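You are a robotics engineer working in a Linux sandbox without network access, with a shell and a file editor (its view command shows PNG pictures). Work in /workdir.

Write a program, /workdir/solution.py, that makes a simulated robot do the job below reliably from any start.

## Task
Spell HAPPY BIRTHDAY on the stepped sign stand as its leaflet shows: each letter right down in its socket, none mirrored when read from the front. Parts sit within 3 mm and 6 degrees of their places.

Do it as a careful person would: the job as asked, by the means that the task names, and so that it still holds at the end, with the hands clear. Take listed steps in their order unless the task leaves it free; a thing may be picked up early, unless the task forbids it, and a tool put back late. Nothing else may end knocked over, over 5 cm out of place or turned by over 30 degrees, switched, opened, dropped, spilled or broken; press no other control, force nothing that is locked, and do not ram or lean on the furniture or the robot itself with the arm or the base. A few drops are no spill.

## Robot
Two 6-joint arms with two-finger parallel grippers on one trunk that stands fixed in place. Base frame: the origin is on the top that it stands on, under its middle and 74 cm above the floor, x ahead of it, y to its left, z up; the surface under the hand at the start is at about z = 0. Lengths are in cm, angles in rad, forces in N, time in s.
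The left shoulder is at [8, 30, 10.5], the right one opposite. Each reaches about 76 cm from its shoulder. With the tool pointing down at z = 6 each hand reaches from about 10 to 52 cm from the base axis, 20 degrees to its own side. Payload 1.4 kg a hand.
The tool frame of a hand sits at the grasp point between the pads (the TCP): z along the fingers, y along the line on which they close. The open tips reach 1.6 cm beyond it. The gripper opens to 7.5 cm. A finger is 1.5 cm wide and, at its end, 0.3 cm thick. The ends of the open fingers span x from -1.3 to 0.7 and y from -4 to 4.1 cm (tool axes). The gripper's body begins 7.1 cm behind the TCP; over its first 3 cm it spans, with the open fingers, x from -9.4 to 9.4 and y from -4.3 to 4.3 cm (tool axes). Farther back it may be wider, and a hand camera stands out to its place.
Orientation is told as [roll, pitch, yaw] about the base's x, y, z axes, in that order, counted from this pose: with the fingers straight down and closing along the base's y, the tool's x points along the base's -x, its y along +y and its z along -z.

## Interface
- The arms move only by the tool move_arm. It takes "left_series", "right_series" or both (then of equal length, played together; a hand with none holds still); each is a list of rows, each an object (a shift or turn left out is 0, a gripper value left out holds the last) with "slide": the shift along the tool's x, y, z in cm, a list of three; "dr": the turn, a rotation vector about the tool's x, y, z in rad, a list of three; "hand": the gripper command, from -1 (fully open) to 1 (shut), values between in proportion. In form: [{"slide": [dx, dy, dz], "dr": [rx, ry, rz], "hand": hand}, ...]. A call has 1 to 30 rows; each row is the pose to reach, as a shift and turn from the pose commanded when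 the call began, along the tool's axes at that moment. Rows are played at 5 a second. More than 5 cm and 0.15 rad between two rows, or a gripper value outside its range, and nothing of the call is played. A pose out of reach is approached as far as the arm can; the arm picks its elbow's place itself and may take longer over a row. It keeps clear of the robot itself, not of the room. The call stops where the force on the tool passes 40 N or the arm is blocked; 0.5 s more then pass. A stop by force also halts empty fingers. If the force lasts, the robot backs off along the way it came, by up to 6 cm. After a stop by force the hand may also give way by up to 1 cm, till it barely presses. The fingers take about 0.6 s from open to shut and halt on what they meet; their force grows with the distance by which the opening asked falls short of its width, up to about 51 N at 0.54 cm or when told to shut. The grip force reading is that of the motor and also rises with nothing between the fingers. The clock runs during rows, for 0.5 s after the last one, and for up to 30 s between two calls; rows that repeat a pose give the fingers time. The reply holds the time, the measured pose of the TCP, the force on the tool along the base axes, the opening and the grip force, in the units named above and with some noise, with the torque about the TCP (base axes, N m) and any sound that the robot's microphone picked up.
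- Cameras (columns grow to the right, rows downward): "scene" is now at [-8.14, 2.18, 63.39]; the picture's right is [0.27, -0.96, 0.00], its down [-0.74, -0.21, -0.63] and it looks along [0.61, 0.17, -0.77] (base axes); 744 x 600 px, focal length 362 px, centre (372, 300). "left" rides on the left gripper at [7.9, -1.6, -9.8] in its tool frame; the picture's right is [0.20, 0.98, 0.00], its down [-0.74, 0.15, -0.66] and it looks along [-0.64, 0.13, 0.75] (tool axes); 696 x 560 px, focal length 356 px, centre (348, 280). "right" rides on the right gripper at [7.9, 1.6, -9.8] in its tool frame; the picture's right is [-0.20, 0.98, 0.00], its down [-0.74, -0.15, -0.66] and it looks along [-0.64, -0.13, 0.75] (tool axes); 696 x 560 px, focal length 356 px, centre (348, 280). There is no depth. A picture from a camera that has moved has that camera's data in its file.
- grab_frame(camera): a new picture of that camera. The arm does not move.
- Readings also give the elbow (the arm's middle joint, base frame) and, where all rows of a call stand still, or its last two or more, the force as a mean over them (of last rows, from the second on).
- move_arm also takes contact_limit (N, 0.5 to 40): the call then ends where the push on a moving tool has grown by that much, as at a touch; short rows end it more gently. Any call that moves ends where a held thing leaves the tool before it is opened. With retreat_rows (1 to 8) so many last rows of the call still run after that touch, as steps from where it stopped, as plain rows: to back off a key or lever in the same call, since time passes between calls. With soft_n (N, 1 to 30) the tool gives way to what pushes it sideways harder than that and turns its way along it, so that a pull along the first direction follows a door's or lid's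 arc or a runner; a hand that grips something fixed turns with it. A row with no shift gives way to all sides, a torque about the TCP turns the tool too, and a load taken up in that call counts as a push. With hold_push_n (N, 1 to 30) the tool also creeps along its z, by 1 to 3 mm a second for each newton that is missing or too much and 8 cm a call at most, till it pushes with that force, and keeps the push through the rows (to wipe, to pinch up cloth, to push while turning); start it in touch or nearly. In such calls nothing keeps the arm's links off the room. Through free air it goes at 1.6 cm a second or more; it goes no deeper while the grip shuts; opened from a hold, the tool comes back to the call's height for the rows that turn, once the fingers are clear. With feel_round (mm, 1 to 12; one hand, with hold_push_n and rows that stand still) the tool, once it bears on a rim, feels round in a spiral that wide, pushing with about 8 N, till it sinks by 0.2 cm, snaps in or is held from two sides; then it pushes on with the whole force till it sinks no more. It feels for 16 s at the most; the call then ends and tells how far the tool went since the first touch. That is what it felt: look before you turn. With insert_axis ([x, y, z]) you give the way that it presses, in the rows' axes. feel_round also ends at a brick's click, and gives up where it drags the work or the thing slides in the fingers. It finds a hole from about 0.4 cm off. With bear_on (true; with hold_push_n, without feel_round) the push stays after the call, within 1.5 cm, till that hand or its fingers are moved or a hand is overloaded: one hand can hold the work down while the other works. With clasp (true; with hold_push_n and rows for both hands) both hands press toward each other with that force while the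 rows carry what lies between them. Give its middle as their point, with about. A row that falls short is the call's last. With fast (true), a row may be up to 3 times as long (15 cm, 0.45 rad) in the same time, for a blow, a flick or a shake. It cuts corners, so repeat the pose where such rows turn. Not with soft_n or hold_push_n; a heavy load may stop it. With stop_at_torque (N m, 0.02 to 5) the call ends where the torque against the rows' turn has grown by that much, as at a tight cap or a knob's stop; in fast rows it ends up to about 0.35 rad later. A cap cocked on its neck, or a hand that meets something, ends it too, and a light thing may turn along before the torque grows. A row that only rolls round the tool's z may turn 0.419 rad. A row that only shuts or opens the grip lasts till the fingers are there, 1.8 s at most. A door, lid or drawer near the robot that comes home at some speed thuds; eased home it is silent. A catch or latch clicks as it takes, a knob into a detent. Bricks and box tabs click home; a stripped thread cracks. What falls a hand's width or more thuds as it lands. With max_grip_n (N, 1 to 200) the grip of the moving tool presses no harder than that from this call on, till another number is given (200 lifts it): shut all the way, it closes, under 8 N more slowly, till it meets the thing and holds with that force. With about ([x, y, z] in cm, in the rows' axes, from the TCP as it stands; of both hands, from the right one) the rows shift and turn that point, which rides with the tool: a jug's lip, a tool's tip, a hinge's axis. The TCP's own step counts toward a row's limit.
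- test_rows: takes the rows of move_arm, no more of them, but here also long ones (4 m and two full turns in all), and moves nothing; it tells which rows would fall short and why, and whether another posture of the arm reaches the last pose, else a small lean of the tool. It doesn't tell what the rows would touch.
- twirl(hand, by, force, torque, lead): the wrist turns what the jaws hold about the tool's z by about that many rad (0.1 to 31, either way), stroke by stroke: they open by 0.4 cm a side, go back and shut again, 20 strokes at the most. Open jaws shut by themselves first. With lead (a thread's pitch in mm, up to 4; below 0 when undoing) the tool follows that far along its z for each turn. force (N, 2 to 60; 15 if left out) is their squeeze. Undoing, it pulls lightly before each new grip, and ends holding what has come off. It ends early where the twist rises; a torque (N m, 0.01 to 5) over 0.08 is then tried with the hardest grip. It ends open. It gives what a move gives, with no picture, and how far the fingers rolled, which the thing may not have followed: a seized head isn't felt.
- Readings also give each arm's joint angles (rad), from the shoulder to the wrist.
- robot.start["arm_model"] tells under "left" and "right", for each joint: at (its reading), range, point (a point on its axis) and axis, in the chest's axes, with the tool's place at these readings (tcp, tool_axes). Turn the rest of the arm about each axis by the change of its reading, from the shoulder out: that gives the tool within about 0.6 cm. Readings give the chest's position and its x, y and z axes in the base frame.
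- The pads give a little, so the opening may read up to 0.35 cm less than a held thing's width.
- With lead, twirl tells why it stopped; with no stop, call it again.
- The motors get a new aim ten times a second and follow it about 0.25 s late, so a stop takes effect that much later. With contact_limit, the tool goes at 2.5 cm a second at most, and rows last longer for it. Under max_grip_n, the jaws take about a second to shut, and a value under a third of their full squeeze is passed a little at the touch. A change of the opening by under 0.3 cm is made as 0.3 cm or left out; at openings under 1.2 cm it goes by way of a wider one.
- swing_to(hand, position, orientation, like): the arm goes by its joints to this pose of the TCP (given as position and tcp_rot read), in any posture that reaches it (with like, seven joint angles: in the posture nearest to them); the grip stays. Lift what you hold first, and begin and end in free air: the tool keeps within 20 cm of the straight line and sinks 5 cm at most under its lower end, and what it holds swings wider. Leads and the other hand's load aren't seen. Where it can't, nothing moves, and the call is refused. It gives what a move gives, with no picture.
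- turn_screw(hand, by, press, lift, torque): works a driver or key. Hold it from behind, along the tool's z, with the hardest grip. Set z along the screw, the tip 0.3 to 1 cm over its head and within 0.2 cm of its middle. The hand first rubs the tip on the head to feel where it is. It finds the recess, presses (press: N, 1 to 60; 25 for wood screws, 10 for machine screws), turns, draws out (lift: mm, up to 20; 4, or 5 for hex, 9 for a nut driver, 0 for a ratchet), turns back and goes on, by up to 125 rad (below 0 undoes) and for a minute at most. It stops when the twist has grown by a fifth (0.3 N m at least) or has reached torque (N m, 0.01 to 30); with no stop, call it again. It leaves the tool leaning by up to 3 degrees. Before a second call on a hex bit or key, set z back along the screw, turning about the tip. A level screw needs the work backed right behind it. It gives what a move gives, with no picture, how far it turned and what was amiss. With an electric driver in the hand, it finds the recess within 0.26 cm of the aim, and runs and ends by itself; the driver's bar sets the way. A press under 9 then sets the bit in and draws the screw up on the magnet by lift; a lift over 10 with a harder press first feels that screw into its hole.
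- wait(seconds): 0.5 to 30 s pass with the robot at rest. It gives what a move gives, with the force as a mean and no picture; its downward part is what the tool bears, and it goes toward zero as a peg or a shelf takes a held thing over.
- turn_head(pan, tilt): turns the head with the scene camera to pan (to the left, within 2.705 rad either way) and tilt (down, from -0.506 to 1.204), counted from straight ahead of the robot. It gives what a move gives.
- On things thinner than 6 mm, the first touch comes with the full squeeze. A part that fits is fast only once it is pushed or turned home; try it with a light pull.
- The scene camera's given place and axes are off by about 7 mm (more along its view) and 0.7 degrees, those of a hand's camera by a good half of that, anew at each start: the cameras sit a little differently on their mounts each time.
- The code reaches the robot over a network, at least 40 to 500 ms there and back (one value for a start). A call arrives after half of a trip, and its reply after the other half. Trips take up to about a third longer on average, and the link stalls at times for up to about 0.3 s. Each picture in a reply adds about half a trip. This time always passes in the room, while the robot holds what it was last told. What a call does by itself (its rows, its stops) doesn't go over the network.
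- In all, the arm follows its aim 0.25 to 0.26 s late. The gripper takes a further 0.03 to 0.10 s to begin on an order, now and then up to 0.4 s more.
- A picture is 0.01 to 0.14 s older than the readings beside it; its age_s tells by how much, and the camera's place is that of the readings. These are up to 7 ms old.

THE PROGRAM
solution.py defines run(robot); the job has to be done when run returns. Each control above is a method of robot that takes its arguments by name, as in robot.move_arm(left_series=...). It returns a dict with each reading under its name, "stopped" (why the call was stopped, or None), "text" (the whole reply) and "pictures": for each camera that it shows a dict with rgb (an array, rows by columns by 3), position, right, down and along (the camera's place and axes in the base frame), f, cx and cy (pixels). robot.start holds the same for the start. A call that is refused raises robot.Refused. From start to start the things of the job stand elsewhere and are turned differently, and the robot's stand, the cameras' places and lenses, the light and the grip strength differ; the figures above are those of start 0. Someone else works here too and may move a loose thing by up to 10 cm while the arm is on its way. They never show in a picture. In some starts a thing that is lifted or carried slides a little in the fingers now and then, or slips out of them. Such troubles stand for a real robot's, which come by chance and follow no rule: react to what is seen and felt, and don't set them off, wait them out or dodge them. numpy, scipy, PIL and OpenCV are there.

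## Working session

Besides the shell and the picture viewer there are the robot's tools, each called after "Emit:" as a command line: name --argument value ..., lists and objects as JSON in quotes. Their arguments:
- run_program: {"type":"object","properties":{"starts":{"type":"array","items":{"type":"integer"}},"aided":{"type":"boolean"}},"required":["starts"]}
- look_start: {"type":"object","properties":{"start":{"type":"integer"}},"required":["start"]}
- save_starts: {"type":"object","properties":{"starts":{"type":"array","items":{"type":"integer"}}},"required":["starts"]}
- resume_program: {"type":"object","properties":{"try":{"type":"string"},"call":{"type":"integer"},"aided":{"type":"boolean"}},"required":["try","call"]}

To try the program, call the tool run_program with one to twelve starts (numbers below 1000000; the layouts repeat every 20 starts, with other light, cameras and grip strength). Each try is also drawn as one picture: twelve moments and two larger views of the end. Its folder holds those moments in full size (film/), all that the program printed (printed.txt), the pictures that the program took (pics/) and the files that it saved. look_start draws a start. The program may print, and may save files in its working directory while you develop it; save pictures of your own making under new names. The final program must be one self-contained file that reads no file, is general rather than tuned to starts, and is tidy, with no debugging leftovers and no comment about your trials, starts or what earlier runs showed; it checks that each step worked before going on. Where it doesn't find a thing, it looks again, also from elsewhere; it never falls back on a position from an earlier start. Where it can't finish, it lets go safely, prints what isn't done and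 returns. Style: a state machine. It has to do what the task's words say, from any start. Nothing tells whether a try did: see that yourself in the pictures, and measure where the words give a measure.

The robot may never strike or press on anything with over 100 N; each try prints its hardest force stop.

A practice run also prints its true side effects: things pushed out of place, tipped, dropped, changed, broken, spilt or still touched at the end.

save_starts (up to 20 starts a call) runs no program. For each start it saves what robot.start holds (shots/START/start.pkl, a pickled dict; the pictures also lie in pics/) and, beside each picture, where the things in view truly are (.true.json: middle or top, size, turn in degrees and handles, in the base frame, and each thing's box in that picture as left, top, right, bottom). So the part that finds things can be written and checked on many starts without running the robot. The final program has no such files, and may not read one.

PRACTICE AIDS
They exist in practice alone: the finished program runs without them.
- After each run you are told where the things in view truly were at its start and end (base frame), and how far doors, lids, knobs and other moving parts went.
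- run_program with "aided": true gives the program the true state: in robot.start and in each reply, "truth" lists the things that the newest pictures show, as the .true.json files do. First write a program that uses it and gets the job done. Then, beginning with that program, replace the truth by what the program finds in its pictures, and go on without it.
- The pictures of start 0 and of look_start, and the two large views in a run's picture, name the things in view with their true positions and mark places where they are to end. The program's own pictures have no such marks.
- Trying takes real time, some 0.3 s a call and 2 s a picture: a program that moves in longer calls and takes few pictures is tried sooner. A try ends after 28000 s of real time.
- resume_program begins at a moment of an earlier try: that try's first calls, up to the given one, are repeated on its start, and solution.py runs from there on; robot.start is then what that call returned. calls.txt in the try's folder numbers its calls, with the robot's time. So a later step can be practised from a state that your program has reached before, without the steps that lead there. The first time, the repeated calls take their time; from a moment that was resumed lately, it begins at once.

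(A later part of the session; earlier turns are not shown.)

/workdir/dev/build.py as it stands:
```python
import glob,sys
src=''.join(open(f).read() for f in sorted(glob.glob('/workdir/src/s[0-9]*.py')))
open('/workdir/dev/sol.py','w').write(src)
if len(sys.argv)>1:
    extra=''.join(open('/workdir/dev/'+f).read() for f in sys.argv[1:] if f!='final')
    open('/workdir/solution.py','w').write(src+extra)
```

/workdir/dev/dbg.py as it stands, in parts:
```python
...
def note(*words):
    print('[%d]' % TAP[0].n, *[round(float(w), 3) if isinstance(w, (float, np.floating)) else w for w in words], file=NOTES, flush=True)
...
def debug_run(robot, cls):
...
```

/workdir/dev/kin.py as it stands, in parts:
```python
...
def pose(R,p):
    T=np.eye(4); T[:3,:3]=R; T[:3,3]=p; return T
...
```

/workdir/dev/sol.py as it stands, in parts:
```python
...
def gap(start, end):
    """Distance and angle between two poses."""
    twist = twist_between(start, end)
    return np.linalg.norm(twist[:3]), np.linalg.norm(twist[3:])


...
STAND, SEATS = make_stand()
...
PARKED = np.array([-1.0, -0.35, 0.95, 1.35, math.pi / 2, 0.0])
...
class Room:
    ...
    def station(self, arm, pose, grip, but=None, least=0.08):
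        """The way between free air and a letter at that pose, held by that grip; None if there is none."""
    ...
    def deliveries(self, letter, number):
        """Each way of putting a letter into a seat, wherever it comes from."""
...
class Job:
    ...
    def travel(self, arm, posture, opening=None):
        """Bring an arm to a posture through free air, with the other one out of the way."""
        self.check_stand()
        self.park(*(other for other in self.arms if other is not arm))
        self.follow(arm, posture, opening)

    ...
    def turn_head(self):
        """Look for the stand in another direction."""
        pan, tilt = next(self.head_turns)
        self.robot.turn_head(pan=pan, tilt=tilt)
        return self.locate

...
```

```bash
cd /workdir; sed -n 301,570p src/s8_job.py
```

```text
        head = self.look_from_head()
        self.true_head(head, rough)
        room.leaflet.pose = find_leaflet(head, room.stand.pose @ inverse(rough) @ room.leaflet.pose)
        for arm, picture, posture in shots:
            if arm in room.working:
                self.observe(arm.make_view(picture, posture))
        self.calibrated = True
        return self.search

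    def search(self):
        """Look for the letters that are not accounted for: from the head, at likely places, then all round."""
        room, tried = self.room, []
        if room.missing():
            self.park(*self.arms)
            self.observe(self.look_from_head())
        spots = [place(room.home, np.array([x, y, 2.5])) for x, y in SEARCH_SPOTS]
        room.wary = True
        while room.missing() and spots:
            self.hints = [(kind, point) for kind, point in self.hints if kind in room.missing()
                          and sum(kind == other and np.linalg.norm(point - there) < 4 for other, there in tried) < 2]
            self.hints.sort(key=lambda hint: np.linalg.norm(hint[1] - room.stand.middle))
            if self.hints:
                tried.append(self.hints.pop(0))
                self.examine(*tried[-1])
            else:
                side = unit(room.random.normal(size=3) * [1, 1, 0])
                if view := self.look_at(spots.pop(0), (34,), lambda way: -0.3 * way @ side):
                    self.observe(view)
        note('search', room.missing(), len(room.loose), len(tried), len(SEARCH_SPOTS) - len(spots))
        self.hints, self.search_due, room.wary = [], False, False
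        return self.choose

    def choose(self):
        """Plan for the next letter in the leaflet's order."""
        room, number = self.room, self.next_seat()
        self.errand = None
        self.patience -= 1
        if self.given_up:
            return self.finish
        if number is None or self.review_due:
            return self.review
        if number > self.record:
            self.patience, self.record = PATIENCE, number
            room.failures.clear()
            room.slack = 0.0
        letters = [letter for letter in room.loose if letter.kind == SEATS[number][0]]
        if self.search_due or not letters:
            self.patience -= 0 if self.search_due else 10
            self.search_due = True
            return self.search
        self.errand = (cheapest(room.plan(letter, number) for letter in letters)
                       or room.make_room(room.seat(number)[:3, 3], reach=7)
                       or cheapest(room.make_room(letter.middle, but=letter) for letter in letters))
        if self.errand is None:
            note('no way', number, [letter.pose for letter in letters])
            self.patience -= 5
            room.slack = min(room.slack + 0.25, 0.5)
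            self.hints += [(letter.kind, letter.middle) for letter in letters]
            room.loose = [letter for letter in room.loose if letter not in letters]
            self.search_due = True
            return self.choose
        letter = self.errand.letter
        note('errand', number, letter.kind, self.errand.arm.side, (FACE_GRIPS + FOOT_GRIPS + ODD_GRIPS).index(self.errand.grip), self.errand.seat, self.errand.cost, letter.lead)
        return self.inspect if letter.kind in ONE_WAY and letter.upright and letter.lead < SURE else self.pick

    def inspect(self):
        """Look a letter in the face, to tell its front from its back."""
        letter = self.errand.letter
        view = self.look_at(letter.middle, (20, 26), lambda way: -2 * abs(way @ letter.pose[:3, 1]))
        if view:
            self.observe(view)
        letter.lead += SURE / 2
        return self.choose

    def pick(self):
        """Take the letter, if it still is where it was seen."""
        room, errand = self.room, self.errand
        arm, letter, grip = errand.arm, errand.letter, errand.grip
        planned = letter.pose
        self.travel(arm, arm.aim(arm.way_up(planned @ grip.skew @ grip.hold)[-1]), grip.wide)
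        view = arm.look()
        self.stand_in(view, None)
        if letter not in self.observe(view, letter):
            note('pick: not shown')
            room.loose = [other for other in room.loose if other is not letter]
            self.setback()
            self.hints.append((letter.kind, letter.middle))
            self.search_due = True
            return self.choose
        station = room.station(arm, letter.pose @ grip.skew, grip, letter, least=-0.05)
        if not station or not is_near(planned, letter.pose, 1.5, 0.2):
            note('pick: changed', bool(station), gap(planned, letter.pose))
            return self.choose
        arm.glide(*station.way[:3:-1], step=1.3)
        arm.settle(station.way[3], 0.25)
        arm.glide(*station.way[2:0:-1], step=1.3)
        arm.settle(station.way[0], 0.15)
        arm.set_opening(0, 5)
        room.loose.remove(letter)
        if not grip.matches(arm.opening):
            raise Halted('the fingers missed the letter')
        along_pads = twist_between(grip.hold, inverse(letter.pose @ grip.skew) @ arm.tool()) * [1, 0, 1, 0, 1, 0]
        self.held = replace(grip, hold=grip.hold @ from_twist(along_pads), skew=np.eye(4))
        self.look_at_hold(lifted=False)
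        arm.rise()
        return self.carry

    def carry(self):
        """Bring the letter to the gate above its place, and see that the place is as expected."""
        room, errand = self.room, self.errand
        arm, least = errand.arm, -0.5 if errand.seat is None else -0.1
        for _ in range(3):
            station = room.station(arm, room.stand.pose @ errand.target @ errand.tilt, self.held, least=least)
            if not station:
                break
            if not is_near(arm.tool(), station.gate, 1.5, 0.15):
                self.travel(arm, arm.aim(station.gate))
            self.check_stand()
            view = self.look_at_hold()
            self.stand_in(view, errand.seat)
            self.observe(view)
            station = room.station(arm, room.stand.pose @ errand.target @ errand.tilt, self.held, least=least)
            if station and is_near(arm.tool(), station.gate, 1.5, 0.15):
                arm.glide(*station.way[:1:-1], step=1.3)
                arm.settle(station.way[1], 0.2)
                return self.set_down if errand.seat is None else self.insert
        return self.divert

    def divert(self):
        """Find a spot on the table for a letter that cannot go where it was meant to."""
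        self.setback()
        letter, pickups = self.errand.letter, [(self.errand.arm, self.held, 0)]
        errand = self.room.relay(letter, pickups, least=-0.4) or self.room.relay(letter, pickups, lying=True, least=-0.4)
        note('divert', bool(errand))
        if errand is None:
            raise Halted('no spot for the letter')
        self.errand = errand
        return self.carry

    def insert(self):
        """Line the letter up with its socket by sight and press it home; where it lands on the rim, try beside."""
        errand = self.errand
        arm, misses = errand.arm, self.misses[errand.arm]

        def over(rise):
            tool = arm.ease(shift(aim + rise * Z) @ seat @ self.held.hold, max(0.08, 0.06 * rise), about=GRIP_HEIGHT)
            if tool is None:
                raise Halted('the seat is out of reach')
            return tool

        def reached():
            return (arm.tool() @ inverse(self.held.hold) - seat)[:3, 3]

        sunk = SUNK
        for probe in PROBES:
            seat = self.stand_in(self.look_at_hold(), errand.seat) @ errand.target
            axes = level_frame(seat @ self.held.hold)[:3, :2]
            aim = axes @ (np.median(misses[-5:], axis=0) + probe)
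            arm.come_down(over(SOCKET[2] + 1.1), over(SOCKET[2] + 0.3))
            before = reached()
            if reached()[2] > SOCKET[2] + 1.1:
                break
            arm.glide(over(-PRESS), step=0.08)
            first = reached()
            if 0.1 < reached()[2] < SOCKET[2]:
                arm.rock(over(-1.5 * PRESS), GRIP_HEIGHT)
            note('  push', probe, aim @ axes, before @ axes, before[2], first @ axes, first[2], reached() @ axes, reached()[2], arm.force)
            if reached()[2] < sunk:
                misses.append(reached() @ axes)
                return self.let_go
            sunk = max(sunk, reached()[2] - 0.6)
            arm.glide(over(SOCKET[2] + 0.6), step=0.7)
        note('  FAILED')
        arm.rise()
        self.setback()
        self.review_due = True
        return self.carry if self.room.failures[arm, errand.grip] < 2 else self.divert

    def set_down(self):
        """Lower the letter until it stands on the table."""
        arm = self.errand.arm
        self.look_at_hold()
        tool = self.room.stand.pose @ self.errand.target @ self.errand.tilt @ self.held.hold
        arm.glide(shift(-0.45 * Z) @ tool, step=0.25)
        return self.let_go

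    def let_go(self):
        """Open the fingers, draw them off upward, and see how the letter stands."""
        room, errand = self.room, self.errand
        arm, letter = errand.arm, errand.letter
        arm.relax()
        arm.set_opening(self.held.wide, 4)
        self.held = None
        letter.pose, letter.range = room.stand.pose @ errand.target, 20.0
        if errand.seat is None:
            room.loose.append(letter)
        else:
            room.seated[errand.seat] = letter
        arm.rise()
        view = arm.look()
        self.observe(view)
        if errand.seat is not None and not self.look_at_seat(view, errand.seat)[1]:
            self.face_seats([errand.seat])
        self.stand_is_sure = False
        return self.choose

    def free_hand(self):
        """Bring a hand that is down among the things up into free air."""
        if self.errand:
            arm = self.errand.arm
            if self.room.clearance(arm, arm.posture, arm.opening, self.held and self.held.hold, floor=LETTER_HEIGHT)[0] < 0.3:
                if not self.held:
                    arm.set_opening(max(arm.opening, self.errand.grip.wide))
                arm.rise()

    def recover(self):
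        """After a move that failed: get the hand free, and see whether it still holds its letter."""
        room, errand = self.room, self.errand
        if errand:
            arm = errand.arm
            arm.read(self.robot.wait(seconds=0.5))
            if self.held and not self.held.matches(arm.opening):
                self.held = None
            if not self.held and errand.letter not in room.bodies():
                self.hints.append((errand.letter.kind, arm.tool()[:3, 3] * [1, 1, 0] + 1.5 * Z))
                self.search_due = True
        self.free_hand()
        if self.held:
            return self.divert if self.given_up else self.carry
        return self.choose if self.calibrated or self.given_up else self.locate

    def review(self):
        """Read the sign from the front: each letter down in its socket, and the right way round."""
        room, self.review_due = self.room, False
        self.face_seats(sorted(room.seated, key=lambda number: abs(abs(SEATS[number][1][0, 3]) - 7)))
        return self.finish if self.next_seat() is None else self.choose

    def give_up(self):
        """Take no more letters, and set down the one that is in the hand."""
        self.given_up = True
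        return self.recover

    def abandon(self):
        """Lower a letter for which no spot was found until it touches, and let it go there."""
        if self.held:
            arm = self.errand.arm
            arm.feel_down(place(arm.tool() @ inverse(self.held.hold), LETTER_BALLS[:, :3])[:, 2].min() + 0.5)
            arm.set_opening(self.held.wide, 4)
            self.held = None
            arm.rise()
        return self.finish

    def finish(self):
        self.park(*self.arms)
        return self.report

    def report(self):
        empty = [f'{kind} (place {number + 1})' for number, (kind, _) in enumerate(SEATS) if number not in self.room.seated]
        if empty:
            print('Not done. Not in their sockets:', ', '.join(empty))
        else:
            print('HAPPY BIRTHDAY stands on the sign' + (', but could not be read over.' if self.given_up else '.'))
        return None


def note(*words):
    pass
```

```bash
cd /workdir; for d in runs/031_*; do echo == $d; grep -E 'STOP|halted|moved in|MOVED|FAILED|gone|not shown|changed|divert|search|calibration|examine|no way|locate' $d/notes.txt | cut -c1-200; done; echo; cat runs/031_*/notes.txt | grep confirm | awk '{r=($5+0)/(1.08*$4+12); if (r>0.85) print}' | wc -l; cat runs/031_*/notes.txt | grep -c confirm;  cat runs/031_*/notes.txt | grep confirm | awk '{r=($5+0)/(1.08*$4+12); if (r>0.88) print}'
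```

```text
== runs/031_start305
[7] locate 578 0.917 [-264.041   16.074    0.894    0.005   -0.012   -1.528]
[66] calibration 16 16 2 (np.float64(2.762578817428439), np.float64(0.008615253603710956))
[67] search [] 13 0 0
== runs/031_start310
[7] locate 588 0.927 [-262.728    8.352    0.708   -0.009   -0.003   -1.508]
[71] calibration 16 16 2 (np.float64(0.7881549070983261), np.float64(0.005706823387924499))
[72] search [] 13 0 0
[260]   hold 51 69 111 [-0.027 -0.023 -0.229 -0.005 -0.001 -0.003] MOVED
== runs/031_start313
[7] locate 589 0.929 [-252.672    4.123   -2.626   -0.002   -0.003   -1.661]
[66] calibration 16 16 2 (np.float64(2.1723195193267753), np.float64(0.007594279155415116))
[71] search [] 13 1 0
[241]   hold 21 47 115 [-0.131 -0.025 -0.217 -0.005  0.047  0.002] MOVED
[281]   hold 41 57 113 [ 0.222 -0.023 -0.004 -0.001 -0.062  0.003] MOVED
[360] pick: changed True (np.float64(1.9353278459705217), np.float64(0.033825076300875945))
[376]   hold 36 49 94 [ 0.152 -0.003 -0.17   0.001 -0.034  0.003] MOVED
[568]   hold 23 32 71 [ 0.015  0.025 -0.106  0.002 -0.004  0.002] MOVED
[602]   hold 22 58 111 [-0.021 -0.013 -0.393 -0.002 -0.004  0.001] MOVED
== runs/031_start314
[7] locate 578 0.917 [-262.629   19.047   -0.449   -0.002   -0.      -1.522]
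[66] calibration 16 16 2 (np.float64(0.8136594574901207), np.float64(0.0049246216774487764))
[67] search [] 13 0 0
== runs/031_start315
[7] locate 584 0.927 [-258.273    9.407    0.385    0.006   -0.01    -1.614]
[66] calibration 16 16 2 (np.float64(1.7546061273302964), np.float64(0.006270355166640772))
[67] search [] 13 0 0
== runs/031_start319
[7] locate 565 0.9 [-257.291   23.543    0.089   -0.007    0.005   -1.64 ]
[65] calibration 16 16 2 (np.float64(0.8555839464201314), np.float64(0.009380901697549671))
[66] search [] 13 0 0

17
803
[15]   confirm 432 391 383
[271]   confirm 339 284 283
```

```bash
cd /workdir; python -c "import pyflakes" 2>&1; python -c "import black" 2>&1; which ruff pylint flake8 pycodestyle; awk 'length>120 && !/^ *note\(/ {print FILENAME":"FNR": "length}' src/*.py | wc -l; cat dev/drop.py; cat dev/ed.py
```

```text
Traceback (most recent call last):
  File "<string>", line 1, in <module>
    import pyflakes
ModuleNotFoundError: No module named 'pyflakes'
Traceback (most recent call last):
  File "<string>", line 1, in <module>
    import black
ModuleNotFoundError: No module named 'black'
42

class DropJob(Job):
    todo = None
    def next_seat(self):
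        return next((number for number in (5, 6, 7, 8, 10) if number not in self.room.seated), None)
    def carry(self):
        room, errand = self.room, self.errand
        if self.todo is None:
            self.todo = {5, 6, 7, 8, 10}; self.rng = np.random.default_rng(int(abs(room.stand.pose[0, 3]) * 1000))
        n = self.next_seat()
        if n in self.todo and errand.seat is not None:
            self.todo.remove(n); arm = errand.arm
            for _ in range(200):
                tool = shift(self.rng.normal(0, [2, 2, 0.5])) @ arm.tool() @ turn(self.rng.normal(0, 0.4, 3))
                q = arm.aim(tool, 0.1)
                if q is not None and gap(tool, arm.tool())[1] > 0.5 and abs(q - arm.posture).max() < 1.2 and room.clearance(arm, np.linspace(arm.posture, q, 6), 3.5, self.held.hold)[1:].min() > 0.8: break
            else:
                return super().carry()
            arm.sweep(q)
            note('DROP', errand.letter.kind, arm.tool()[:3, 3])
            arm.set_opening(3.5); arm.set_opening(0, 5)
            raise Halted('dropped')
        return super().carry()

def run(robot):
    debug_run(robot, DropJob)
def sub(p,*pairs):
    s=open('/workdir/'+p).read()
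    for old,new in pairs:
        assert s.count(old)==1,(p,old,s.count(old)); s=s.replace(old,new)
    open('/workdir/'+p,'w').write(s)which: no ruff in (/usr/local/sbin:/usr/local/bin:/usr/sbin:/usr/bin:/sbin:/bin)
which: no pylint in (/usr/local/sbin:/usr/local/bin:/usr/sbin:/usr/bin:/sbin:/bin)
which: no flake8 in (/usr/local/sbin:/usr/local/bin:/usr/sbin:/usr/bin:/sbin:/bin)
which: no pycodestyle in (/usr/local/sbin:/usr/local/bin:/usr/sbin:/usr/bin:/sbin:/bin)
```

```bash
cd /workdir/dev; cat > faults.py <<'EOF'

class FaultJob(Job):
    flipped = False; mode = None; spoiled = set()
    def next_seat(self):
        return next((number for number in (2, 5, 7, 6) if number not in self.room.seated), None)
    def prepare(self):
        self.robot.turn_head(pan=1.7, tilt=0.4)
        return super().prepare()
    def pick(self):
        e = self.errand
        if e.seat in (2, 5, 7) and e.seat not in self.spoiled:
            # the same letter delivered back to front
            for d in self.room.deliveries(replace(e.letter, kind='H'), e.seat):
                if gap(d.target, SEATS[e.seat][1])[1] > 1 and self.room.station(d.arm, e.letter.pose, d.grip, e.letter):
                    self.errand = replace(d, letter=e.letter); self.flipped = True; note('FLIP', e.seat); break
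        return super().pick()
    def let_go(self):
        if self.flipped and self.errand.seat is not None:
            self.spoiled.add(self.errand.seat); self.errand.target = SEATS[self.errand.seat][1]
        self.flipped = False
        return super().let_go()
    def carry(self):
        if self.next_seat() == 6 and self.mode is None:
            self.mode = int(abs(self.room.stand.pose[1, 3]) * 1000) % 2
            note('MODE', self.mode)
            self.travel(self.errand.arm, PARKED + [0.8, 0.3, 0, 0, 0, 0])
            if self.mode: self.room.relay = lambda *a, **k: None
            self.patience = 0
            return self.carry
        return super().carry()

def run(robot):
    debug_run(robot, FaultJob)
EOF
python build.py dbg.py faults.py
```

```text
(no output)
```

Emit:
run_program --starts '[0,1,2,3]' --aided true

```text
start 0: the program ran to its end; ended at 657 s after 312 calls; force stops 0; side effects: none; picture: runs/032_start0/film.png
truly, at the start (base frame, cm): birthday sign stand middle [36.2, 15.6, 3.4], turned -86.0 degrees; capital h sign letter middle [25.8, 3.9, 2.5], turned -49.0 degrees; capital p sign letter middle [43.0, -8.8, 2.5], turned -146.0 degrees; capital p sign letter middle [41.5, 43.3, 2.5], turned -62.0 degrees; capital y sign letter middle [24.9, 13.1, 2.5], turned 49.0 degrees; capital b sign letter middle [21.2, -3.9, 2.5], turned -109.0 degrees; capital i sign letter middle [37.1, 37.5, 2.5], turned 133.0 degrees; capital r sign letter middle [20.3, 19.8, 2.5], turned -48.0 degrees; capital t sign letter middle [19.2, 10.5, 2.5], turned -107.0 degrees; capital h sign letter middle [33.7, -7.6, 2.5], turned -57.0 degrees; capital d sign letter middle [24.6, 30.0, 2.5], turned -78.0 degrees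; capital a sign letter middle [25.1, -13.0, 2.5], turned -163.0 degrees; capital y sign letter middle [32.2, 45.2, 2.5], turned -52.0 degrees; screen panel middle [42.0, -27.0, 2.0], turned -90.0 degrees; eraser bar middle [33.0, -27.0, 2.8], turned 0.0 degrees; parts rest middle [35.0, -27.0, 1.0], turned -90.0 degrees
truly, at the end (base frame, cm): birthday sign stand middle [36.2, 15.6, 3.4], turned -86.0 degrees; capital h sign letter middle [25.8, 3.9, 2.5], turned -49.0 degrees; capital p sign letter middle [43.0, -8.8, 2.5], turned -146.0 degrees; capital p sign letter middle [39.5, 15.8, 8.5], turned -86.0 degrees; capital y sign letter middle [24.9, 13.1, 2.5], turned 49.0 degrees; capital b sign letter middle [32.6, 29.3, 3.9], turned -86.0 degrees; capital i sign letter middle [21.5, -6.7, 2.5], turned 63.0 degrees; capital r sign letter middle [33.3, 21.3, 3.9], turned -86.0 degrees; capital t sign letter middle [19.2, 10.5, 2.5], turned -107.0 degrees; capital h sign letter middle [33.7, -7.6, 2.5], turned -57.0 degrees; capital d sign letter middle [24.6, 30.0, 2.5], turned -78.0 degrees; capital a sign letter middle [25.1, -13.0, 2.5], turned -163.0 degrees; capital y sign letter middle [32.2, 45.2, 2.5], turned -52.0 degrees
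Not done. Not in their sockets: H (place 1), A (place 2), P (place 4), Y (place 5), I (place 7), T (place 9), H (place 10), D (place 11), A (place 12), Y (place 13)
calls 312 pictures 55 cpu 47 MB 450 (-1, -1)

start 1: the program ran to its end; ended at 566 s after 317 calls; force stops 0; side effects: none; picture: runs/032_start1/film.png
truly, at the start (base frame, cm): birthday sign stand middle [39.1, 15.8, 3.4], turned -92.0 degrees; capital h sign letter middle [13.4, 12.4, 2.5], turned -125.0 degrees; capital a sign letter middle [19.7, 44.8, 2.5], turned 68.0 degrees; capital p sign letter middle [39.2, -5.2, 2.5], turned -147.0 degrees; capital p sign letter middle [45.6, 40.2, 2.5], turned -63.0 degrees; capital y sign letter middle [21.9, 19.8, 2.5], turned -129.0 degrees; capital b sign letter middle [31.4, -5.9, 2.5], turned -100.0 degrees; capital i sign letter middle [34.7, 38.1, 2.5], turned 118.0 degrees; capital r sign letter middle [27.7, 17.9, 2.5], turned -91.0 degrees; capital t sign letter middle [19.1, 12.2, 2.5], turned -150.0 degrees; capital h sign letter middle [35.3, -17.1, 2.5], turned -83.0 degrees; capital d sign letter middle [14.8, 27.1, 2.5], turned 77.0 degrees; capital a sign letter middle [27.1, -13.9, 2.5], turned 134.0 degrees; capital y sign letter middle [46.5, 47.1, 2.5], turned 31.0 degrees; screen panel middle [42.0, -27.0, 2.0], turned -90.0 degrees; eraser bar middle [33.0, -27.0, 2.8], turned 0.0 degrees
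truly, at the end (base frame, cm): birthday sign stand middle [39.1, 15.8, 3.4], turned -92.0 degrees; capital h sign letter middle [13.4, 12.4, 2.5], turned -125.0 degrees; capital a sign letter middle [19.7, 44.8, 2.5], turned 68.0 degrees; capital p sign letter middle [39.2, -5.2, 2.5], turned -147.0 degrees; capital p sign letter middle [42.4, 15.7, 8.5], turned -92.0 degrees; capital y sign letter middle [21.9, 19.8, 2.5], turned -129.0 degrees; capital b sign letter middle [37.1, 29.9, 3.9], turned -92.0 degrees; capital i sign letter middle [23.7, 38.0, 2.5], turned 55.0 degrees; capital r sign letter middle [36.8, 21.9, 3.9], turned -93.0 degrees; capital t sign letter middle [19.1, 12.2, 2.5], turned -150.0 degrees; capital h sign letter middle [35.3, -17.1, 2.5], turned -83.0 degrees; capital d sign letter middle [14.8, 27.1, 2.5], turned 77.0 degrees; capital a sign letter middle [27.1, -13.9, 2.5], turned 134.0 degrees; capital y sign letter middle [46.5, 47.1, 2.5], turned 31.0 degrees
Not done. Not in their sockets: H (place 1), A (place 2), P (place 4), Y (place 5), I (place 7), T (place 9), H (place 10), D (place 11), A (place 12), Y (place 13)
calls 317 pictures 55 cpu 42 MB 455 (-1, -1)

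start 2: the program ran to its end; ended at 616 s after 312 calls; force stops 0; side effects: none; picture: runs/032_start2/film.png
truly, at the start (base frame, cm): birthday sign stand middle [42.7, 17.5, 3.4], turned -98.0 degrees; capital h sign letter middle [28.8, -4.8, 2.5], turned -80.0 degrees; capital a sign letter middle [20.1, 41.2, 2.5], turned 63.0 degrees; capital p sign letter middle [46.3, -5.4, 2.5], turned -170.0 degrees; capital p sign letter middle [47.1, 39.1, 2.5], turned -142.0 degrees; capital y sign letter middle [26.0, 19.2, 2.5], turned 32.0 degrees; capital b sign letter middle [38.8, -3.9, 2.5], turned -85.0 degrees; capital i sign letter middle [29.4, 29.2, 2.5], turned 139.0 degrees; capital r sign letter middle [29.7, 14.5, 2.5], turned -7.0 degrees; capital t sign letter middle [29.3, 3.9, 2.5], turned -102.0 degrees; capital h sign letter middle [52.6, -16.5, 2.5], turned -63.0 degrees; capital d sign letter middle [39.6, 44.1, 2.5], turned 79.0 degrees; capital a sign letter middle [39.9, -10.0, 2.5], turned 143.0 degrees; capital y sign letter middle [38.8, 50.3, 2.5], turned 30.0 degrees; eraser bar middle [38.0, -27.0, 2.8], turned 0.0 degrees; parts rest middle [40.0, -27.0, 1.0], turned -90.0 degrees
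truly, at the end (base frame, cm): birthday sign stand middle [42.8, 17.5, 3.4], turned -98.0 degrees; capital h sign letter middle [28.8, -4.8, 2.5], turned -80.0 degrees; capital a sign letter middle [20.1, 41.2, 2.5], turned 63.0 degrees; capital p sign letter middle [46.3, -5.4, 2.5], turned -170.0 degrees; capital p sign letter middle [46.0, 17.0, 8.5], turned -98.0 degrees; capital y sign letter middle [26.0, 19.2, 2.5], turned 32.0 degrees; capital b sign letter middle [42.3, 31.7, 3.9], turned -99.0 degrees; capital i sign letter middle [20.8, 7.2, 2.5], turned 94.0 degrees; capital r sign letter middle [41.1, 23.8, 3.9], turned -98.0 degrees; capital t sign letter middle [29.3, 3.9, 2.5], turned -102.0 degrees; capital h sign letter middle [52.6, -16.5, 2.5], turned -63.0 degrees; capital d sign letter middle [39.6, 44.1, 2.5], turned 79.0 degrees; capital a sign letter middle [39.9, -10.0, 2.5], turned 143.0 degrees; capital y sign letter middle [38.8, 50.3, 2.5], turned 30.0 degrees
Not done. Not in their sockets: H (place 1), A (place 2), P (place 4), Y (place 5), I (place 7), T (place 9), H (place 10), D (place 11), A (place 12), Y (place 13)
calls 312 pictures 54 cpu 44 MB 454 (-1, -1)

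start 3: the program ran to its end; ended at 725 s after 322 calls; force stops 0; side effects: none; picture: runs/032_start3/film.png
truly, at the start (base frame, cm): birthday sign stand middle [38.9, 6.9, 3.4], turned -87.0 degrees; capital h sign letter middle [21.4, -14.6, 2.5], turned -94.0 degrees; capital a sign letter middle [17.1, 22.4, 2.5], turned 81.0 degrees; capital p sign letter middle [37.3, -20.6, 2.5], turned 174.0 degrees; capital p sign letter middle [41.8, 29.1, 2.5], turned -50.0 degrees; capital y sign letter middle [25.8, 20.0, 2.5], turned -14.0 degrees; capital b sign letter middle [36.8, -15.3, 2.5], turned -94.0 degrees; capital i sign letter middle [35.2, 30.8, 2.5], turned -179.0 degrees; capital r sign letter middle [27.0, 11.2, 2.5], turned -45.0 degrees; capital t sign letter middle [26.1, -1.8, 2.5], turned -149.0 degrees; capital h sign letter middle [43.9, -24.4, 2.5], turned -45.0 degrees; capital d sign letter middle [19.5, 15.7, 2.5], turned 129.0 degrees; capital a sign letter middle [31.3, -16.9, 2.5], turned -81.0 degrees; capital y sign letter middle [35.1, 39.1, 2.5], turned 89.0 degrees; screen panel middle [42.0, -37.0, 2.0], turned -90.0 degrees; eraser bar middle [33.0, -37.0, 2.8], turned 0.0 degrees
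truly, at the end (base frame, cm): birthday sign stand middle [38.9, 6.9, 3.4], turned -87.0 degrees; capital h sign letter middle [21.4, -14.6, 2.5], turned -94.0 degrees; capital a sign letter middle [17.1, 22.4, 2.5], turned 81.0 degrees; capital p sign letter middle [37.3, -20.6, 2.5], turned 174.0 degrees; capital p sign letter middle [42.1, 7.1, 8.5], turned -87.0 degrees; capital y sign letter middle [25.8, 20.0, 2.5], turned -14.0 degrees; capital b sign letter middle [35.7, 20.8, 3.9], turned -87.0 degrees; capital i sign letter middle [35.3, 36.0, 1.3], turned 13.0 degrees; capital r sign letter middle [36.1, 12.8, 3.9], turned -88.0 degrees; capital t sign letter middle [26.1, -1.8, 2.5], turned -149.0 degrees; capital h sign letter middle [43.9, -24.4, 2.5], turned -45.0 degrees; capital d sign letter middle [19.5, 15.7, 2.5], turned 129.0 degrees; capital a sign letter middle [31.3, -16.9, 2.5], turned -81.0 degrees; capital y sign letter middle [35.1, 40.5, 2.5], turned 84.0 degrees
Not done. Not in their sockets: H (place 1), A (place 2), P (place 4), Y (place 5), I (place 7), T (place 9), H (place 10), D (place 11), A (place 12), Y (place 13)
calls 322 pictures 50 cpu 43 MB 451 (-1, -1)
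```

```bash
cd /workdir; for d in runs/032_*; do echo == $d; grep -E 'STOP|halted|moved in|FAILED|gone|not shown|changed|divert|search|calibration|examine|no way|locate|FLIP|MODE|errand|seat ' $d/notes.txt | cut -c1-170; done
```

```text
== runs/032_start0
[10] locate 579 0.919 [-263.025   15.049   -1.121    0.004    0.001   -1.506]
[66] calibration 16 16 2 (np.float64(0.4536478539211289), np.float64(0.010577219587450292))
[67] search [] 13 0 0
[67] errand 2 P left 4 2 0.056 0.352
[67] FLIP 2
[101]   seat 2 P [0.52, 0.59, 0.91] [ 0.015 -0.016  0.046 -0.006 -0.007 -3.14 ]
[104]   seat 2 P [0.48, 0.31, 0.83] [ 0.     0.043  0.113 -0.005 -0.029  3.136]
[104] search [] 13 0 0
[104] errand 2 P left 3 2 0.835 0.3
[138]   seat 2 P [0.9, 0.86, 0.58] [-0.05  -0.023  0.08   0.     0.016 -0.006]
[138] errand 5 B left 4 5 0.056 0.302
[138] FLIP 5
[175]   seat 5 B [0.65, 0.59, 0.89] [ 0.023  0.022  0.117  0.012  0.014 -3.133]
[178]   seat 5 B [0.6, 0.46, 0.96] [ 0.     0.037  0.075  0.004  0.012 -3.135]
[178] search [] 12 0 0
[178] errand 5 B left 4 5 0.056 0.3
[209]   seat 5 B [0.86, 0.6, 0.64] [-0.048  0.011  0.031  0.001  0.01  -0.007]
[209] errand 7 R left 16 7 1.785 0.636
[209] FLIP 7
[242]   seat 7 R [0.7, 0.71, 0.84] [ 0.011  0.056  0.048  0.005  0.02  -3.139]
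[245]   seat 7 R [0.55, 0.36, 0.84] [-0.03   0.02   0.118 -0.005  0.02  -3.129]
[245] search [] 11 0 0
[245] errand 7 R left 16 7 1.302 0.3
[276]   seat 7 R [0.7, 0.71, 0.63] [-0.005  0.094  0.435  0.027 -0.004 -0.018]
[281]   seat 7 R [0.92, 0.92, 0.55] [-0.021 -0.001  0.113  0.011  0.011  0.006]
[281] errand 6 I left 24 6 0.954 0.974
[292] MODE 0
[295] divert True
== runs/032_start1
[10] locate 570 0.908 [-259.363   14.502   -0.415   -0.004   -0.023   -1.612]
[65] calibration 16 16 2 (np.float64(2.044153066710631), np.float64(0.00018258569184626095))
[66] search [] 13 0 0
[66] errand 2 P left 4 2 0.056 0.367
[66] FLIP 2
[99]   seat 2 P [0.5, 0.53, 0.98] [-0.028 -0.023  0.124  0.002  0.     3.141]
[102]   seat 2 P [0.51, 0.34, 0.9] [-0.01   0.017  0.067  0.003  0.008 -3.14 ]
[102] search [] 13 0 0
[102] errand 2 P left 9 2 0.523 0.3
[128]   seat 2 P [0.94, 0.96, 0.66] [ 0.008  0.011  0.216  0.001  0.011 -0.001]
[128] errand 5 B left 4 5 0.056 0.525
[128] FLIP 5
[161]   seat 5 B [0.62, 0.49, 0.88] [ 0.057  0.003  0.073 -0.021 -0.01   3.139]
[165]   seat 5 B [0.69, 0.46, 0.95] [ 0.01   0.024  0.084  0.009 -0.013  3.14 ]
[165] search [] 12 0 0
[165] errand 5 B left 4 5 0.056 0.3
[201]   seat 5 B [0.9, 0.66, 0.7] [-0.052  0.019  0.086 -0.001  0.013  0.001]
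[201] errand 7 R left 17 7 0.953 0.425
[201] FLIP 7
[234]   seat 7 R [0.68, 0.54, 0.8] [ 0.042  0.025  0.106 -0.022 -0.005  3.137]
[239]   seat 7 R [0.57, 0.37, 0.87] [-0.023  0.025  0.095  0.005  0.024 -3.137]
[239] search [] 11 0 0
[239] errand 7 R left 24 7 1.524 0.3
[287]   seat 7 R [0.83, 0.71, 0.69] [ 0.024 -0.011  0.098 -0.001 -0.004 -0.007]
[287] errand 6 I left 17 6 0.953 0.118
[299] MODE 0
[302] divert True
== runs/032_start2
[10] locate 555 0.884 [-257.243   17.403   -0.722    0.      -0.01    -1.712]
[69] calibration 16 16 2 (np.float64(0.33134221774438116), np.float64(0.0010360895778913515))
[70] search [] 13 0 0
[70] errand 2 P left 9 2 0.446 0.459
[70] FLIP 2
[103]   seat 2 P [0.47, 0.52, 0.97] [-0.039  0.013  0.104 -0.     0.003  3.138]
[106]   seat 2 P [0.46, 0.32, 0.85] [-0.029  0.022  0.087 -0.005  0.021 -3.137]
[106] search [] 13 0 0
[106] errand 2 P left 3 2 0.513 0.3
[139]   seat 2 P [0.93, 0.79, 0.56] [-0.043 -0.001  0.094 -0.003  0.007 -0.008]
[139] errand 5 B left 4 5 0.188 0.344
[139] FLIP 5
[175]   seat 5 B [0.71, 0.52, 0.91] [ 0.036  0.017  0.055  0.02   0.004 -3.133]
[178]   seat 5 B [0.55, 0.45, 0.83] [-0.05   0.049  0.082 -0.016  0.019 -3.133]
[178] search [] 12 0 0
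[178] errand 5 B left 11 5 0.115 0.3
[213]   seat 5 B [0.9, 0.79, 0.73] [-0.066 -0.038  0.065 -0.007  0.011 -0.005]
[213] errand 7 R left 17 7 0.952 0.477
[213] FLIP 7
[245]   seat 7 R [0.71, 0.57, 0.87] [ 0.046 -0.01   0.076 -0.025  0.012  3.135]
[248]   seat 7 R [0.57, 0.38, 0.87] [-0.01   0.009  0.092 -0.    -0.018  3.133]
[248] search [] 11 0 0
[248] errand 7 R left 17 7 1.296 0.3
[282]   seat 7 R [0.81, 0.64, 0.69] [-0.024  0.017  0.08   0.001  0.002 -0.007]
[282] errand 6 I left 24 6 0.952 0.993
[293] MODE 0
[296] divert True
== runs/032_start3
[10] locate 587 0.926 [-262.63     6.396    0.097    0.002   -0.009   -1.525]
[70] calibration 16 16 2 (np.float64(2.382279000111545), np.float64(0.0003100191247398282))
[71] search [] 13 0 0
[71] errand 2 P left 4 2 0.056 0.716
[103]   seat 2 P [0.87, 0.8, 0.59] [-0.035 -0.037  0.089 -0.002  0.011  0.001]
[103] errand 5 B left 6 5 0.459 0.324
[103] FLIP 5
[155]   seat 5 B [0.7, 0.6, 0.92] [ 0.005 -0.016  0.104  0.009  0.008 -3.135]
[158]   seat 5 B [0.58, 0.41, 0.83] [-0.002  0.066  0.062 -0.006 -0.019  3.133]
[158] search [] 12 0 0
[158] errand 5 B left 4 5 0.481 0.3
[162] pick: changed False (np.float64(0.2734445907461508), np.float64(0.0623751262401333))
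[162] errand 5 B left 10 5 0.268 0.3
[198]   seat 5 B [0.82, 0.78, 0.7] [-0.052  0.01   0.096  0.007  0.009  0.007]
[198] errand 7 R left 17 7 0.954 0.353
[198] FLIP 7
[230]   seat 7 R [0.59, 0.54, 0.71] [-0.009  0.018  0.084  0.    -0.005  3.138]
[233]   seat 7 R [0.57, 0.38, 0.89] [ 0.024  0.004  0.108  0.     0.014 -3.138]
[233] search [] 11 0 0
[233] errand 7 R left 15 7 3.532 0.3
[294]   seat 7 R [0.53, 0.51, 0.44] [ 0.001  0.012  0.072 -0.003 -0.003 -0.011]
[297]   seat 7 R [0.92, 0.91, 0.58] [-0.051  0.043  0.07   0.019  0.005 -0.006]
[297] errand 6 I left 16 6 1.642 0.123
[310] MODE 1
[313] divert False
[313] halted in divert no spot for the letter
[314] divert False
[314] halted in divert no spot for the letter
[315] divert False
[315] halted in divert no spot for the letter
[316] divert False
[316] halted in divert no spot for the letter
```

View /workdir/runs/032_start3/film.png

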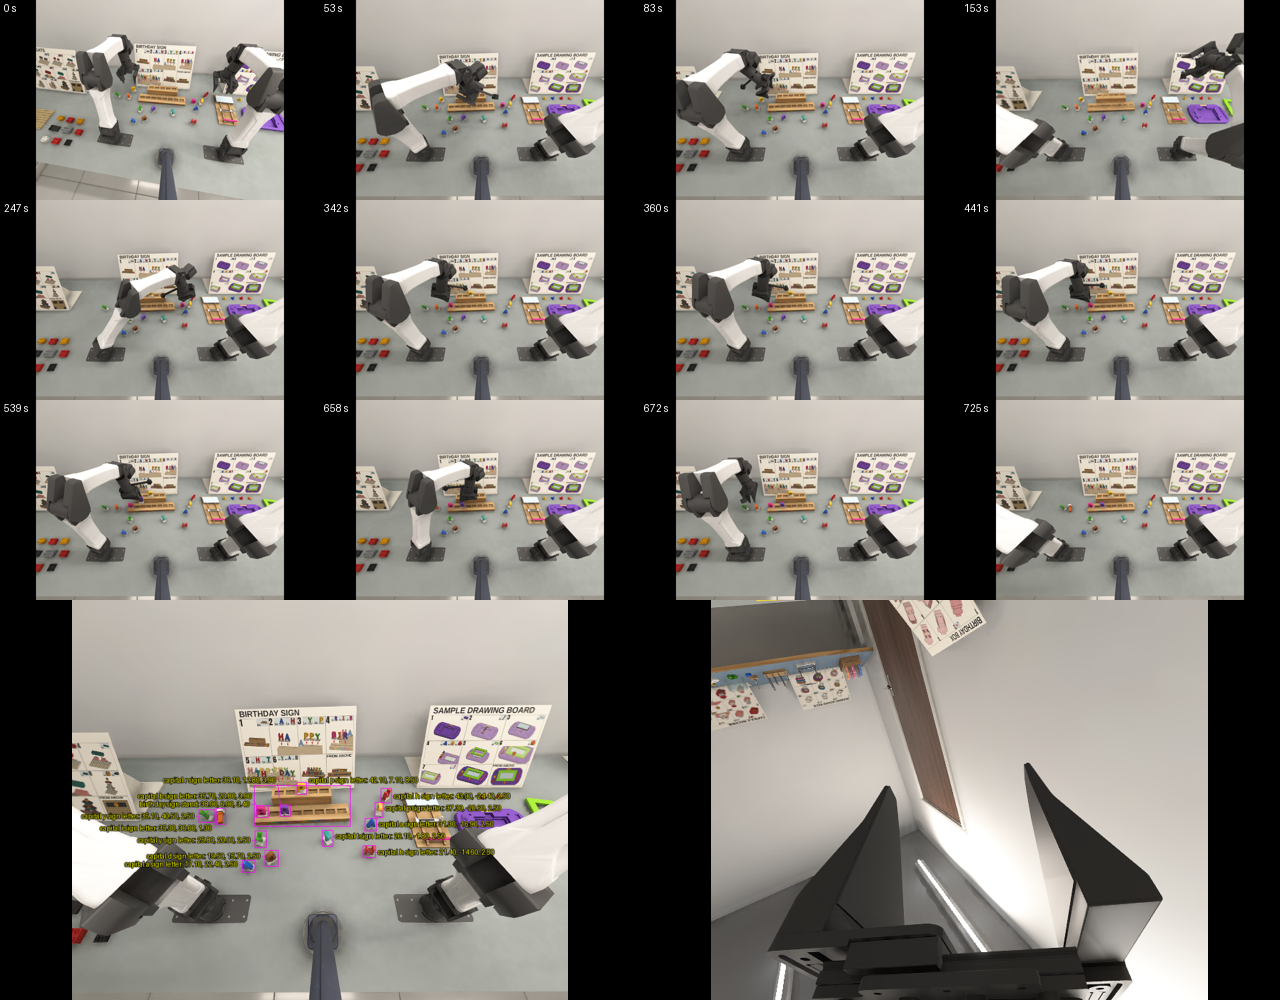

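```bash
cd /workdir; cp -r src src_032; awk 'length>120 && !/^ *note\(/ {print FILENAME":"FNR": "$0}' src/*.py
```

```text
src/s2_shapes.py:93:                 normals = unit(np.column_stack([self.flat_distance(points + 1e-4 * axis) - distance for axis in np.eye(2)]))
src/s4_kinematics.py:18: POLE_BALLS = np.array([(4.3 - 0.39 * z, 0, z, 2.3) for z in np.arange(0, 46, 2.5)] + [(1.5, 0, -6, 8), (-10, 0, 60, 12)])
src/s4_kinematics.py:20:                        [(4.3, 0, z, 6.6) for z in (0, 4, 8.3)] + [(x, y, 2.6, 3.3) for x in (2, 6.7) for y in (-7.8, -4, 4, 7.8)]])
src/s4_kinematics.py:99:             balls += [(x, sign * (opening / 2 + radius), z, radius) for x in np.linspace(back + radius, front - radius, 3)]
src/s5_arm.py:95:         return View(picture, self.grey, tool @ self.mount, finger_bodies(tool, self.opening) + link_bodies(tool, points)[:2])
src/s5_arm.py:261:             parts.append(weight @ twist_between(on_table(*values[:3]) @ pivot, each.arm.camera(each.posture) @ relative @ pivot))
src/s6_finding.py:29:         if np.linalg.norm(np.median(points, axis=0) - (0 if last is None else last[:2, 3])) > (80 if last is None else 18):
src/s6_finding.py:77:                              pivot=shift(place(inverse(guess), view.eye))) for guess in guesses), key=lambda fit: fit.hits)
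src/s6_finding.py:80:     best = best_fit([stand, *(covering @ shift(step) for step in (0 * X, -PITCH / 3 * X, PITCH / 3 * X, -0.8 * Y, 0.8 * Y))])
src/s6_finding.py:98:         inner, outer = (cv2.remap(view.value, view.project(side).astype(np.float32), None, cv2.INTER_LINEAR) for side in sides)
src/s6_finding.py:140:         cover = cv2.matchTemplate(self.evidence, canvas[top:top + height, left:left + width].astype(np.float32), cv2.TM_CCORR)
src/s6_finding.py:143:         moved = self.view.at_height(self.view.project(middle) + np.subtract(corner, (left, top)) / self.scale, middle[2])
src/s6_finding.py:251:         return Letter(shape, fit.pose, kind, overlap * (0.7 + 0.3 * fit.share), range=float(np.linalg.norm(point - views[0].eye)))
src/s7_planning.py:46:         grips.append(Grip(hold, 2 * (HALF_THICK if by_faces else FOOT[0]), cost + 0.3 * (height > 3.5) + min(2.5 * (lean - 0.2) ** 2, 1)))
src/s7_planning.py:54:              + make_grips(False, (0.8,), (-140, -110, -95, -80, -66, -58, -51, 51, 58, 66, 80, 95, 110, 140), (-0.3, 1.2), 1, 0.35)
src/s7_planning.py:94:         apart = cdist(postures, chosen).min(1) if chosen else -np.linalg.norm(postures - np.median(postures, axis=0), axis=1)
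src/s7_planning.py:148:         obstacles += [(body, 1.2 if body is self.leaflet else 0.007 * getattr(body, 'range', 0)) for body in self.bodies(but)]
src/s7_planning.py:158:                 theirs = np.vstack([link_balls(joints)[0], place(tool, np.array([[0, 0, -2], [-7, 0, -8], [7, 0, -10], [-4, 0, -12]]))])
src/s7_planning.py:176:                   gap(way[0], way[-1])[1], 10 * gap(pose @ grip.hold, way[1])[1], len(RISES) - len(way), self.failures[arm, grip])
src/s7_planning.py:192:                 hidden = number - 1 in self.seated and SEATS[number - 1][1][2, 3] == target[2, 3] and (target @ grip.hold)[0, 0] < 0
src/s7_planning.py:198:         others = np.array([other.middle[:2] for other in self.loose if other is not letter] + [[6, 30], [6, -30], [0, 0]])
src/s7_planning.py:203:             if (spot[1, 3] < -11 or abs(spot[0, 3]) > 23) and (np.linalg.norm(others - pose[:2, 3], axis=1) > spacing).all():
src/s7_planning.py:208:         rests = [(rest, TILTS[0]) for rest in RESTS[letter.kind][1:5]] if lying else [(np.eye(4), tilt) for tilt in TILTS]
src/s7_planning.py:223:                         errands.append(Errand(letter, arm, grip, spot @ rest, None, DETOUR + cost + station.cost + further, tilt))
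src/s7_planning.py:232:             stations = ((errand, self.station(errand.arm, pose, errand.grip, letter, least=0.6)) for errand in deliveries[:16])
src/s7_planning.py:286:             detours.append([start + part * (goal - start) + self.random.normal([0, -0.35, 0, 0, 0, 0], 0.3) for part in parts])
src/s8_job.py:79:         for via in self.room.route(arm, posture, max(opening or 0, arm.opening), self.held.hold if self.holds(arm) else None):
src/s8_job.py:85:         return View(picture, self.head_grey, pose @ self.head_error, [body for arm in self.arms for body in arm.bodies()])
src/s8_job.py:112:                     if all(body.cast(eye, target[None])[0] > 1 - 3 / np.linalg.norm(target - eye) for body in self.room.bodies()):
src/s8_job.py:113:                         choices.append((0.15 * np.linalg.norm(posture - arm.posture) + rate(unit(eye - target)), arm, posture))
src/s8_job.py:141:             if fit.share < (0.3 if number is None else 0.45) or not confirm_stand(view, fit.pose, room.seated, room.loose):
src/s8_job.py:152:                 if again.quality > FAIR or letter is wanted and again.cover > 0.7 and is_near(again.pose, letter.pose, 0.6, 0.15):
src/s8_job.py:162:             letter = match_upright(view, kind, pixels, [body for body in room.bodies() if body not in doubted]) if point[2] < 2.6 else None
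src/s8_job.py:180:             view = self.look_at(point, (22, 28), lambda way: 3 * max((way @ unit(each.eye - point) for each in views), default=0))
src/s8_job.py:184:             near = [(np.linalg.norm(there - point), pixels, there) for each, pixels, there in colour_patches(view, room.bodies())
src/s8_job.py:204:         tries = [judge(view, letter.kind, shift(rise * Z) @ seat @ turn(yaw * Z), others, (0.08, 0.08, 0.4, 0.03, 0.03, 0.03))
src/s8_job.py:215:             view = self.look_at(room.seated[unseen[0]].middle, (22, 26, 30), lambda way: 3 * way @ room.stand.pose[:3, 1], slants=(0.7, 0.9, 1.1))
src/s8_job.py:218:             shown = [number for number in unseen if in_sight(view, room.seated[number], room.bodies(room.seated[number]), 0.8)
src/s8_job.py:289:             arm.grey = table_colour([picture for each, picture, _ in shots if each is arm] or [self.robot.start['pictures'][arm.side]])
src/s8_job.py:433:         errand = self.room.relay(letter, pickups, least=-0.4) or self.room.relay(letter, pickups, lying=True, least=-0.4)
src/s8_job.py:511:             if self.room.clearance(arm, arm.posture, arm.opening, self.held and self.held.hold, floor=LETTER_HEIGHT)[0] < 0.3:
src/s8_job.py:558:         empty = [f'{kind} (place {number + 1})' for number, (kind, _) in enumerate(SEATS) if number not in self.room.seated]
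```

```bash
cd /workdir/dev; cat t40.py; echo ------; cat t13.py; ls; ls ../shots
```

```text
from t31 import *
from t13 import setup
import time
ALL=FACE_GRIPS+FOOT_GRIPS+ODD_GRIPS
def chain_plan(room,letter,n,steps=5):
    out=[]
    for k in range(steps):
        e=room.plan(letter,n) or room.make_room(letter.middle,but=letter)
        if not e: out.append('!!!'); return out,False
        e.letter.pose=room.stand.pose@e.target
        out.append('%s%s%s%d:%.1f'%('' if e.letter is letter else 'clear'+e.letter.kind,'~' if e.seat is None else '',e.arm.side[0],ALL.index(e.grip),e.cost)+('' if e.letter.upright else 'L')+('t' if e.tilt[2,2]<.999 else ''))
        if e.seat is not None: return out,True
    return out,False
if __name__=='__main__':
  print(len(FACE_GRIPS),len(FOOT_GRIPS),len(ODD_GRIPS))
  for run,kinds in (('019_start201','D'),('019_start204','A')):
    L=loadlog(run); l=L[-1]; arms,room=restore(L,l)
    for x in room.loose:
        if x.kind in kinds: t0=time.time(); print(run,x.kind,chain_plan(room,x,len(room.seated)),time.time()-t0)
  for s in range(20):
    arms,room=setup(s); out=[]; t0=time.time()
    for n,(kind,seat) in enumerate(SEATS):
        c=[l for l in room.loose if l.kind==kind]
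        if c:
            e=cheapest(room.plan(l,n) for l in c); letter=e.letter if e else c[0]
            o,ok=chain_plan(room,letter,n); room.loose.remove(letter)
            if len(o)>1 or not ok or float(o[0].split(':')[1])>3: out.append(kind+'('+' '.join(o)+')')
        else: out.append(kind+'?')
        room.seated[n]=Letter(LETTERS[kind],room.seat(n),kind,1,1,20)
    print(s,' '.join(out),round(time.time()-t0),flush=True)
------
from lg import *
import json
def layout(s):
    T={}
    for f in glob.glob('../shots/%d/pics/*.true.json'%s):
        d=json.load(open(f)); d=d if isinstance(d,list) else d.get('things',d)
        for t in d: T[(t['name'],tuple(t['centre']))]=t
    return list(T.values())
def setup(s):
    arms=[Arm(types.SimpleNamespace(start=ST0),h) for h in SIDES]; room=Room(arms); room.working=arms
    for a in arms: a.posture=a.command=PARKED
    for t in layout(s):
        if t['name']=='birthday sign stand': room.set_stand(tpose(t)); room.home=room.stand.pose; room.leaflet.pose=room.stand.pose@shift(9.2*Y)
        if t['name'].endswith('sign letter'):
            k=t['name'].split()[1].upper(); room.loose.append(Letter(LETTERS[k],tpose(t),k,1,1,20))
    p=pickle.load(open('../shots/%d/start.pkl'%s,'rb'))['pictures']['scene']; v=View(p,table_colour([p],np.s_[250:500:4,150:600:4]),from_axes([p['right'],p['down'],p['along']],p['position']))
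    v.pose=room.stand.pose@inverse(find_stand(v).pose)@v.pose; room.leaflet.pose=find_leaflet(v,room.stand.pose@shift(9.2*Y))
    tr=[t for t in layout(s) if t['name']=='birthday sign leaflet']
    if tr: room.leaflet.pose=tpose(tr[0])@shift(-9.65*Y)
    return arms,room
if __name__=='__main__':
  for s in range(20):
    arms,room=setup(s); out=[]
    for n,(kind,seat) in enumerate(SEATS):
        best={}
        for a in arms:
            for hold,c in HOLDS:
                tool=room.seat(n)@hold
                if a.aim(tool,0.06) is None or min(room.clearance(a,a.aim(tool),w)[0] for w in (THICKNESS,2.3))<0.1: continue
                r=0
                while r<7 and a.aim(shift((r+.5)*Z)@tool,0.04) is not None: r+=.5
                best[a.side[0]]=max(best.get(a.side[0],0),r)
        out.append('/'.join('%s'%best.get(k,'-') for k in 'lr'))
        room.seated[n]=Letter(LETTERS[kind],room.seat(n),kind,1,1,0)
    print(s,room.stand.pose[:2,3],len(room.loose),' '.join(out).replace('.0',''))
D.pkl
ba.py
ba2.py
ba3.py
build.py
cal
cal.pkl
col.py
col2.py
dbg.py
det.py
drop.py
ed.py
err.py
exp1.py
exp2.py
exp3.py
exp4.py
exp5.py
exp6.py
exp7.py
exp8.py
exp9.py
exp_base.py
faults.py
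gl.py
gl2.py
gl3.py
items.pkl
kin.py
lf.py
lf2.py
lg.py
main.py
mine.py
off.py
poses.pkl
poses.py
push.py
sight.pkl
sol.py
standfit.py
t1.py
t10.py
t11.py
t12.py
t13.py
t14.py
t15.py
t16.py
t17.py
t18.py
t19.py
t2.py
t20.py
t21.py
t22.py
t23.py
t24.py
t25.py
t26.py
t27.py
t28.py
t29.py
t3.py
t30.py
t31.py
t32.py
t33.py
t34.py
t35.py
t36.py
t37.py
t38.py
t39.py
t4.py
t40.py
t5.py
t50.py
t51.py
t52.py
t53.py
t54.py
t55.py
t56.py
t57.py
t6.py
t60.py
t61.py
t62.py
t63.py
t64.py
t65.py
t66.py
t67.py
t68.py
t7.py
t8.py
t9.py
util.py
0
1
10
11
12
13
14
15
16
17
18
19
2
3
4
5
6
7
8
9
```

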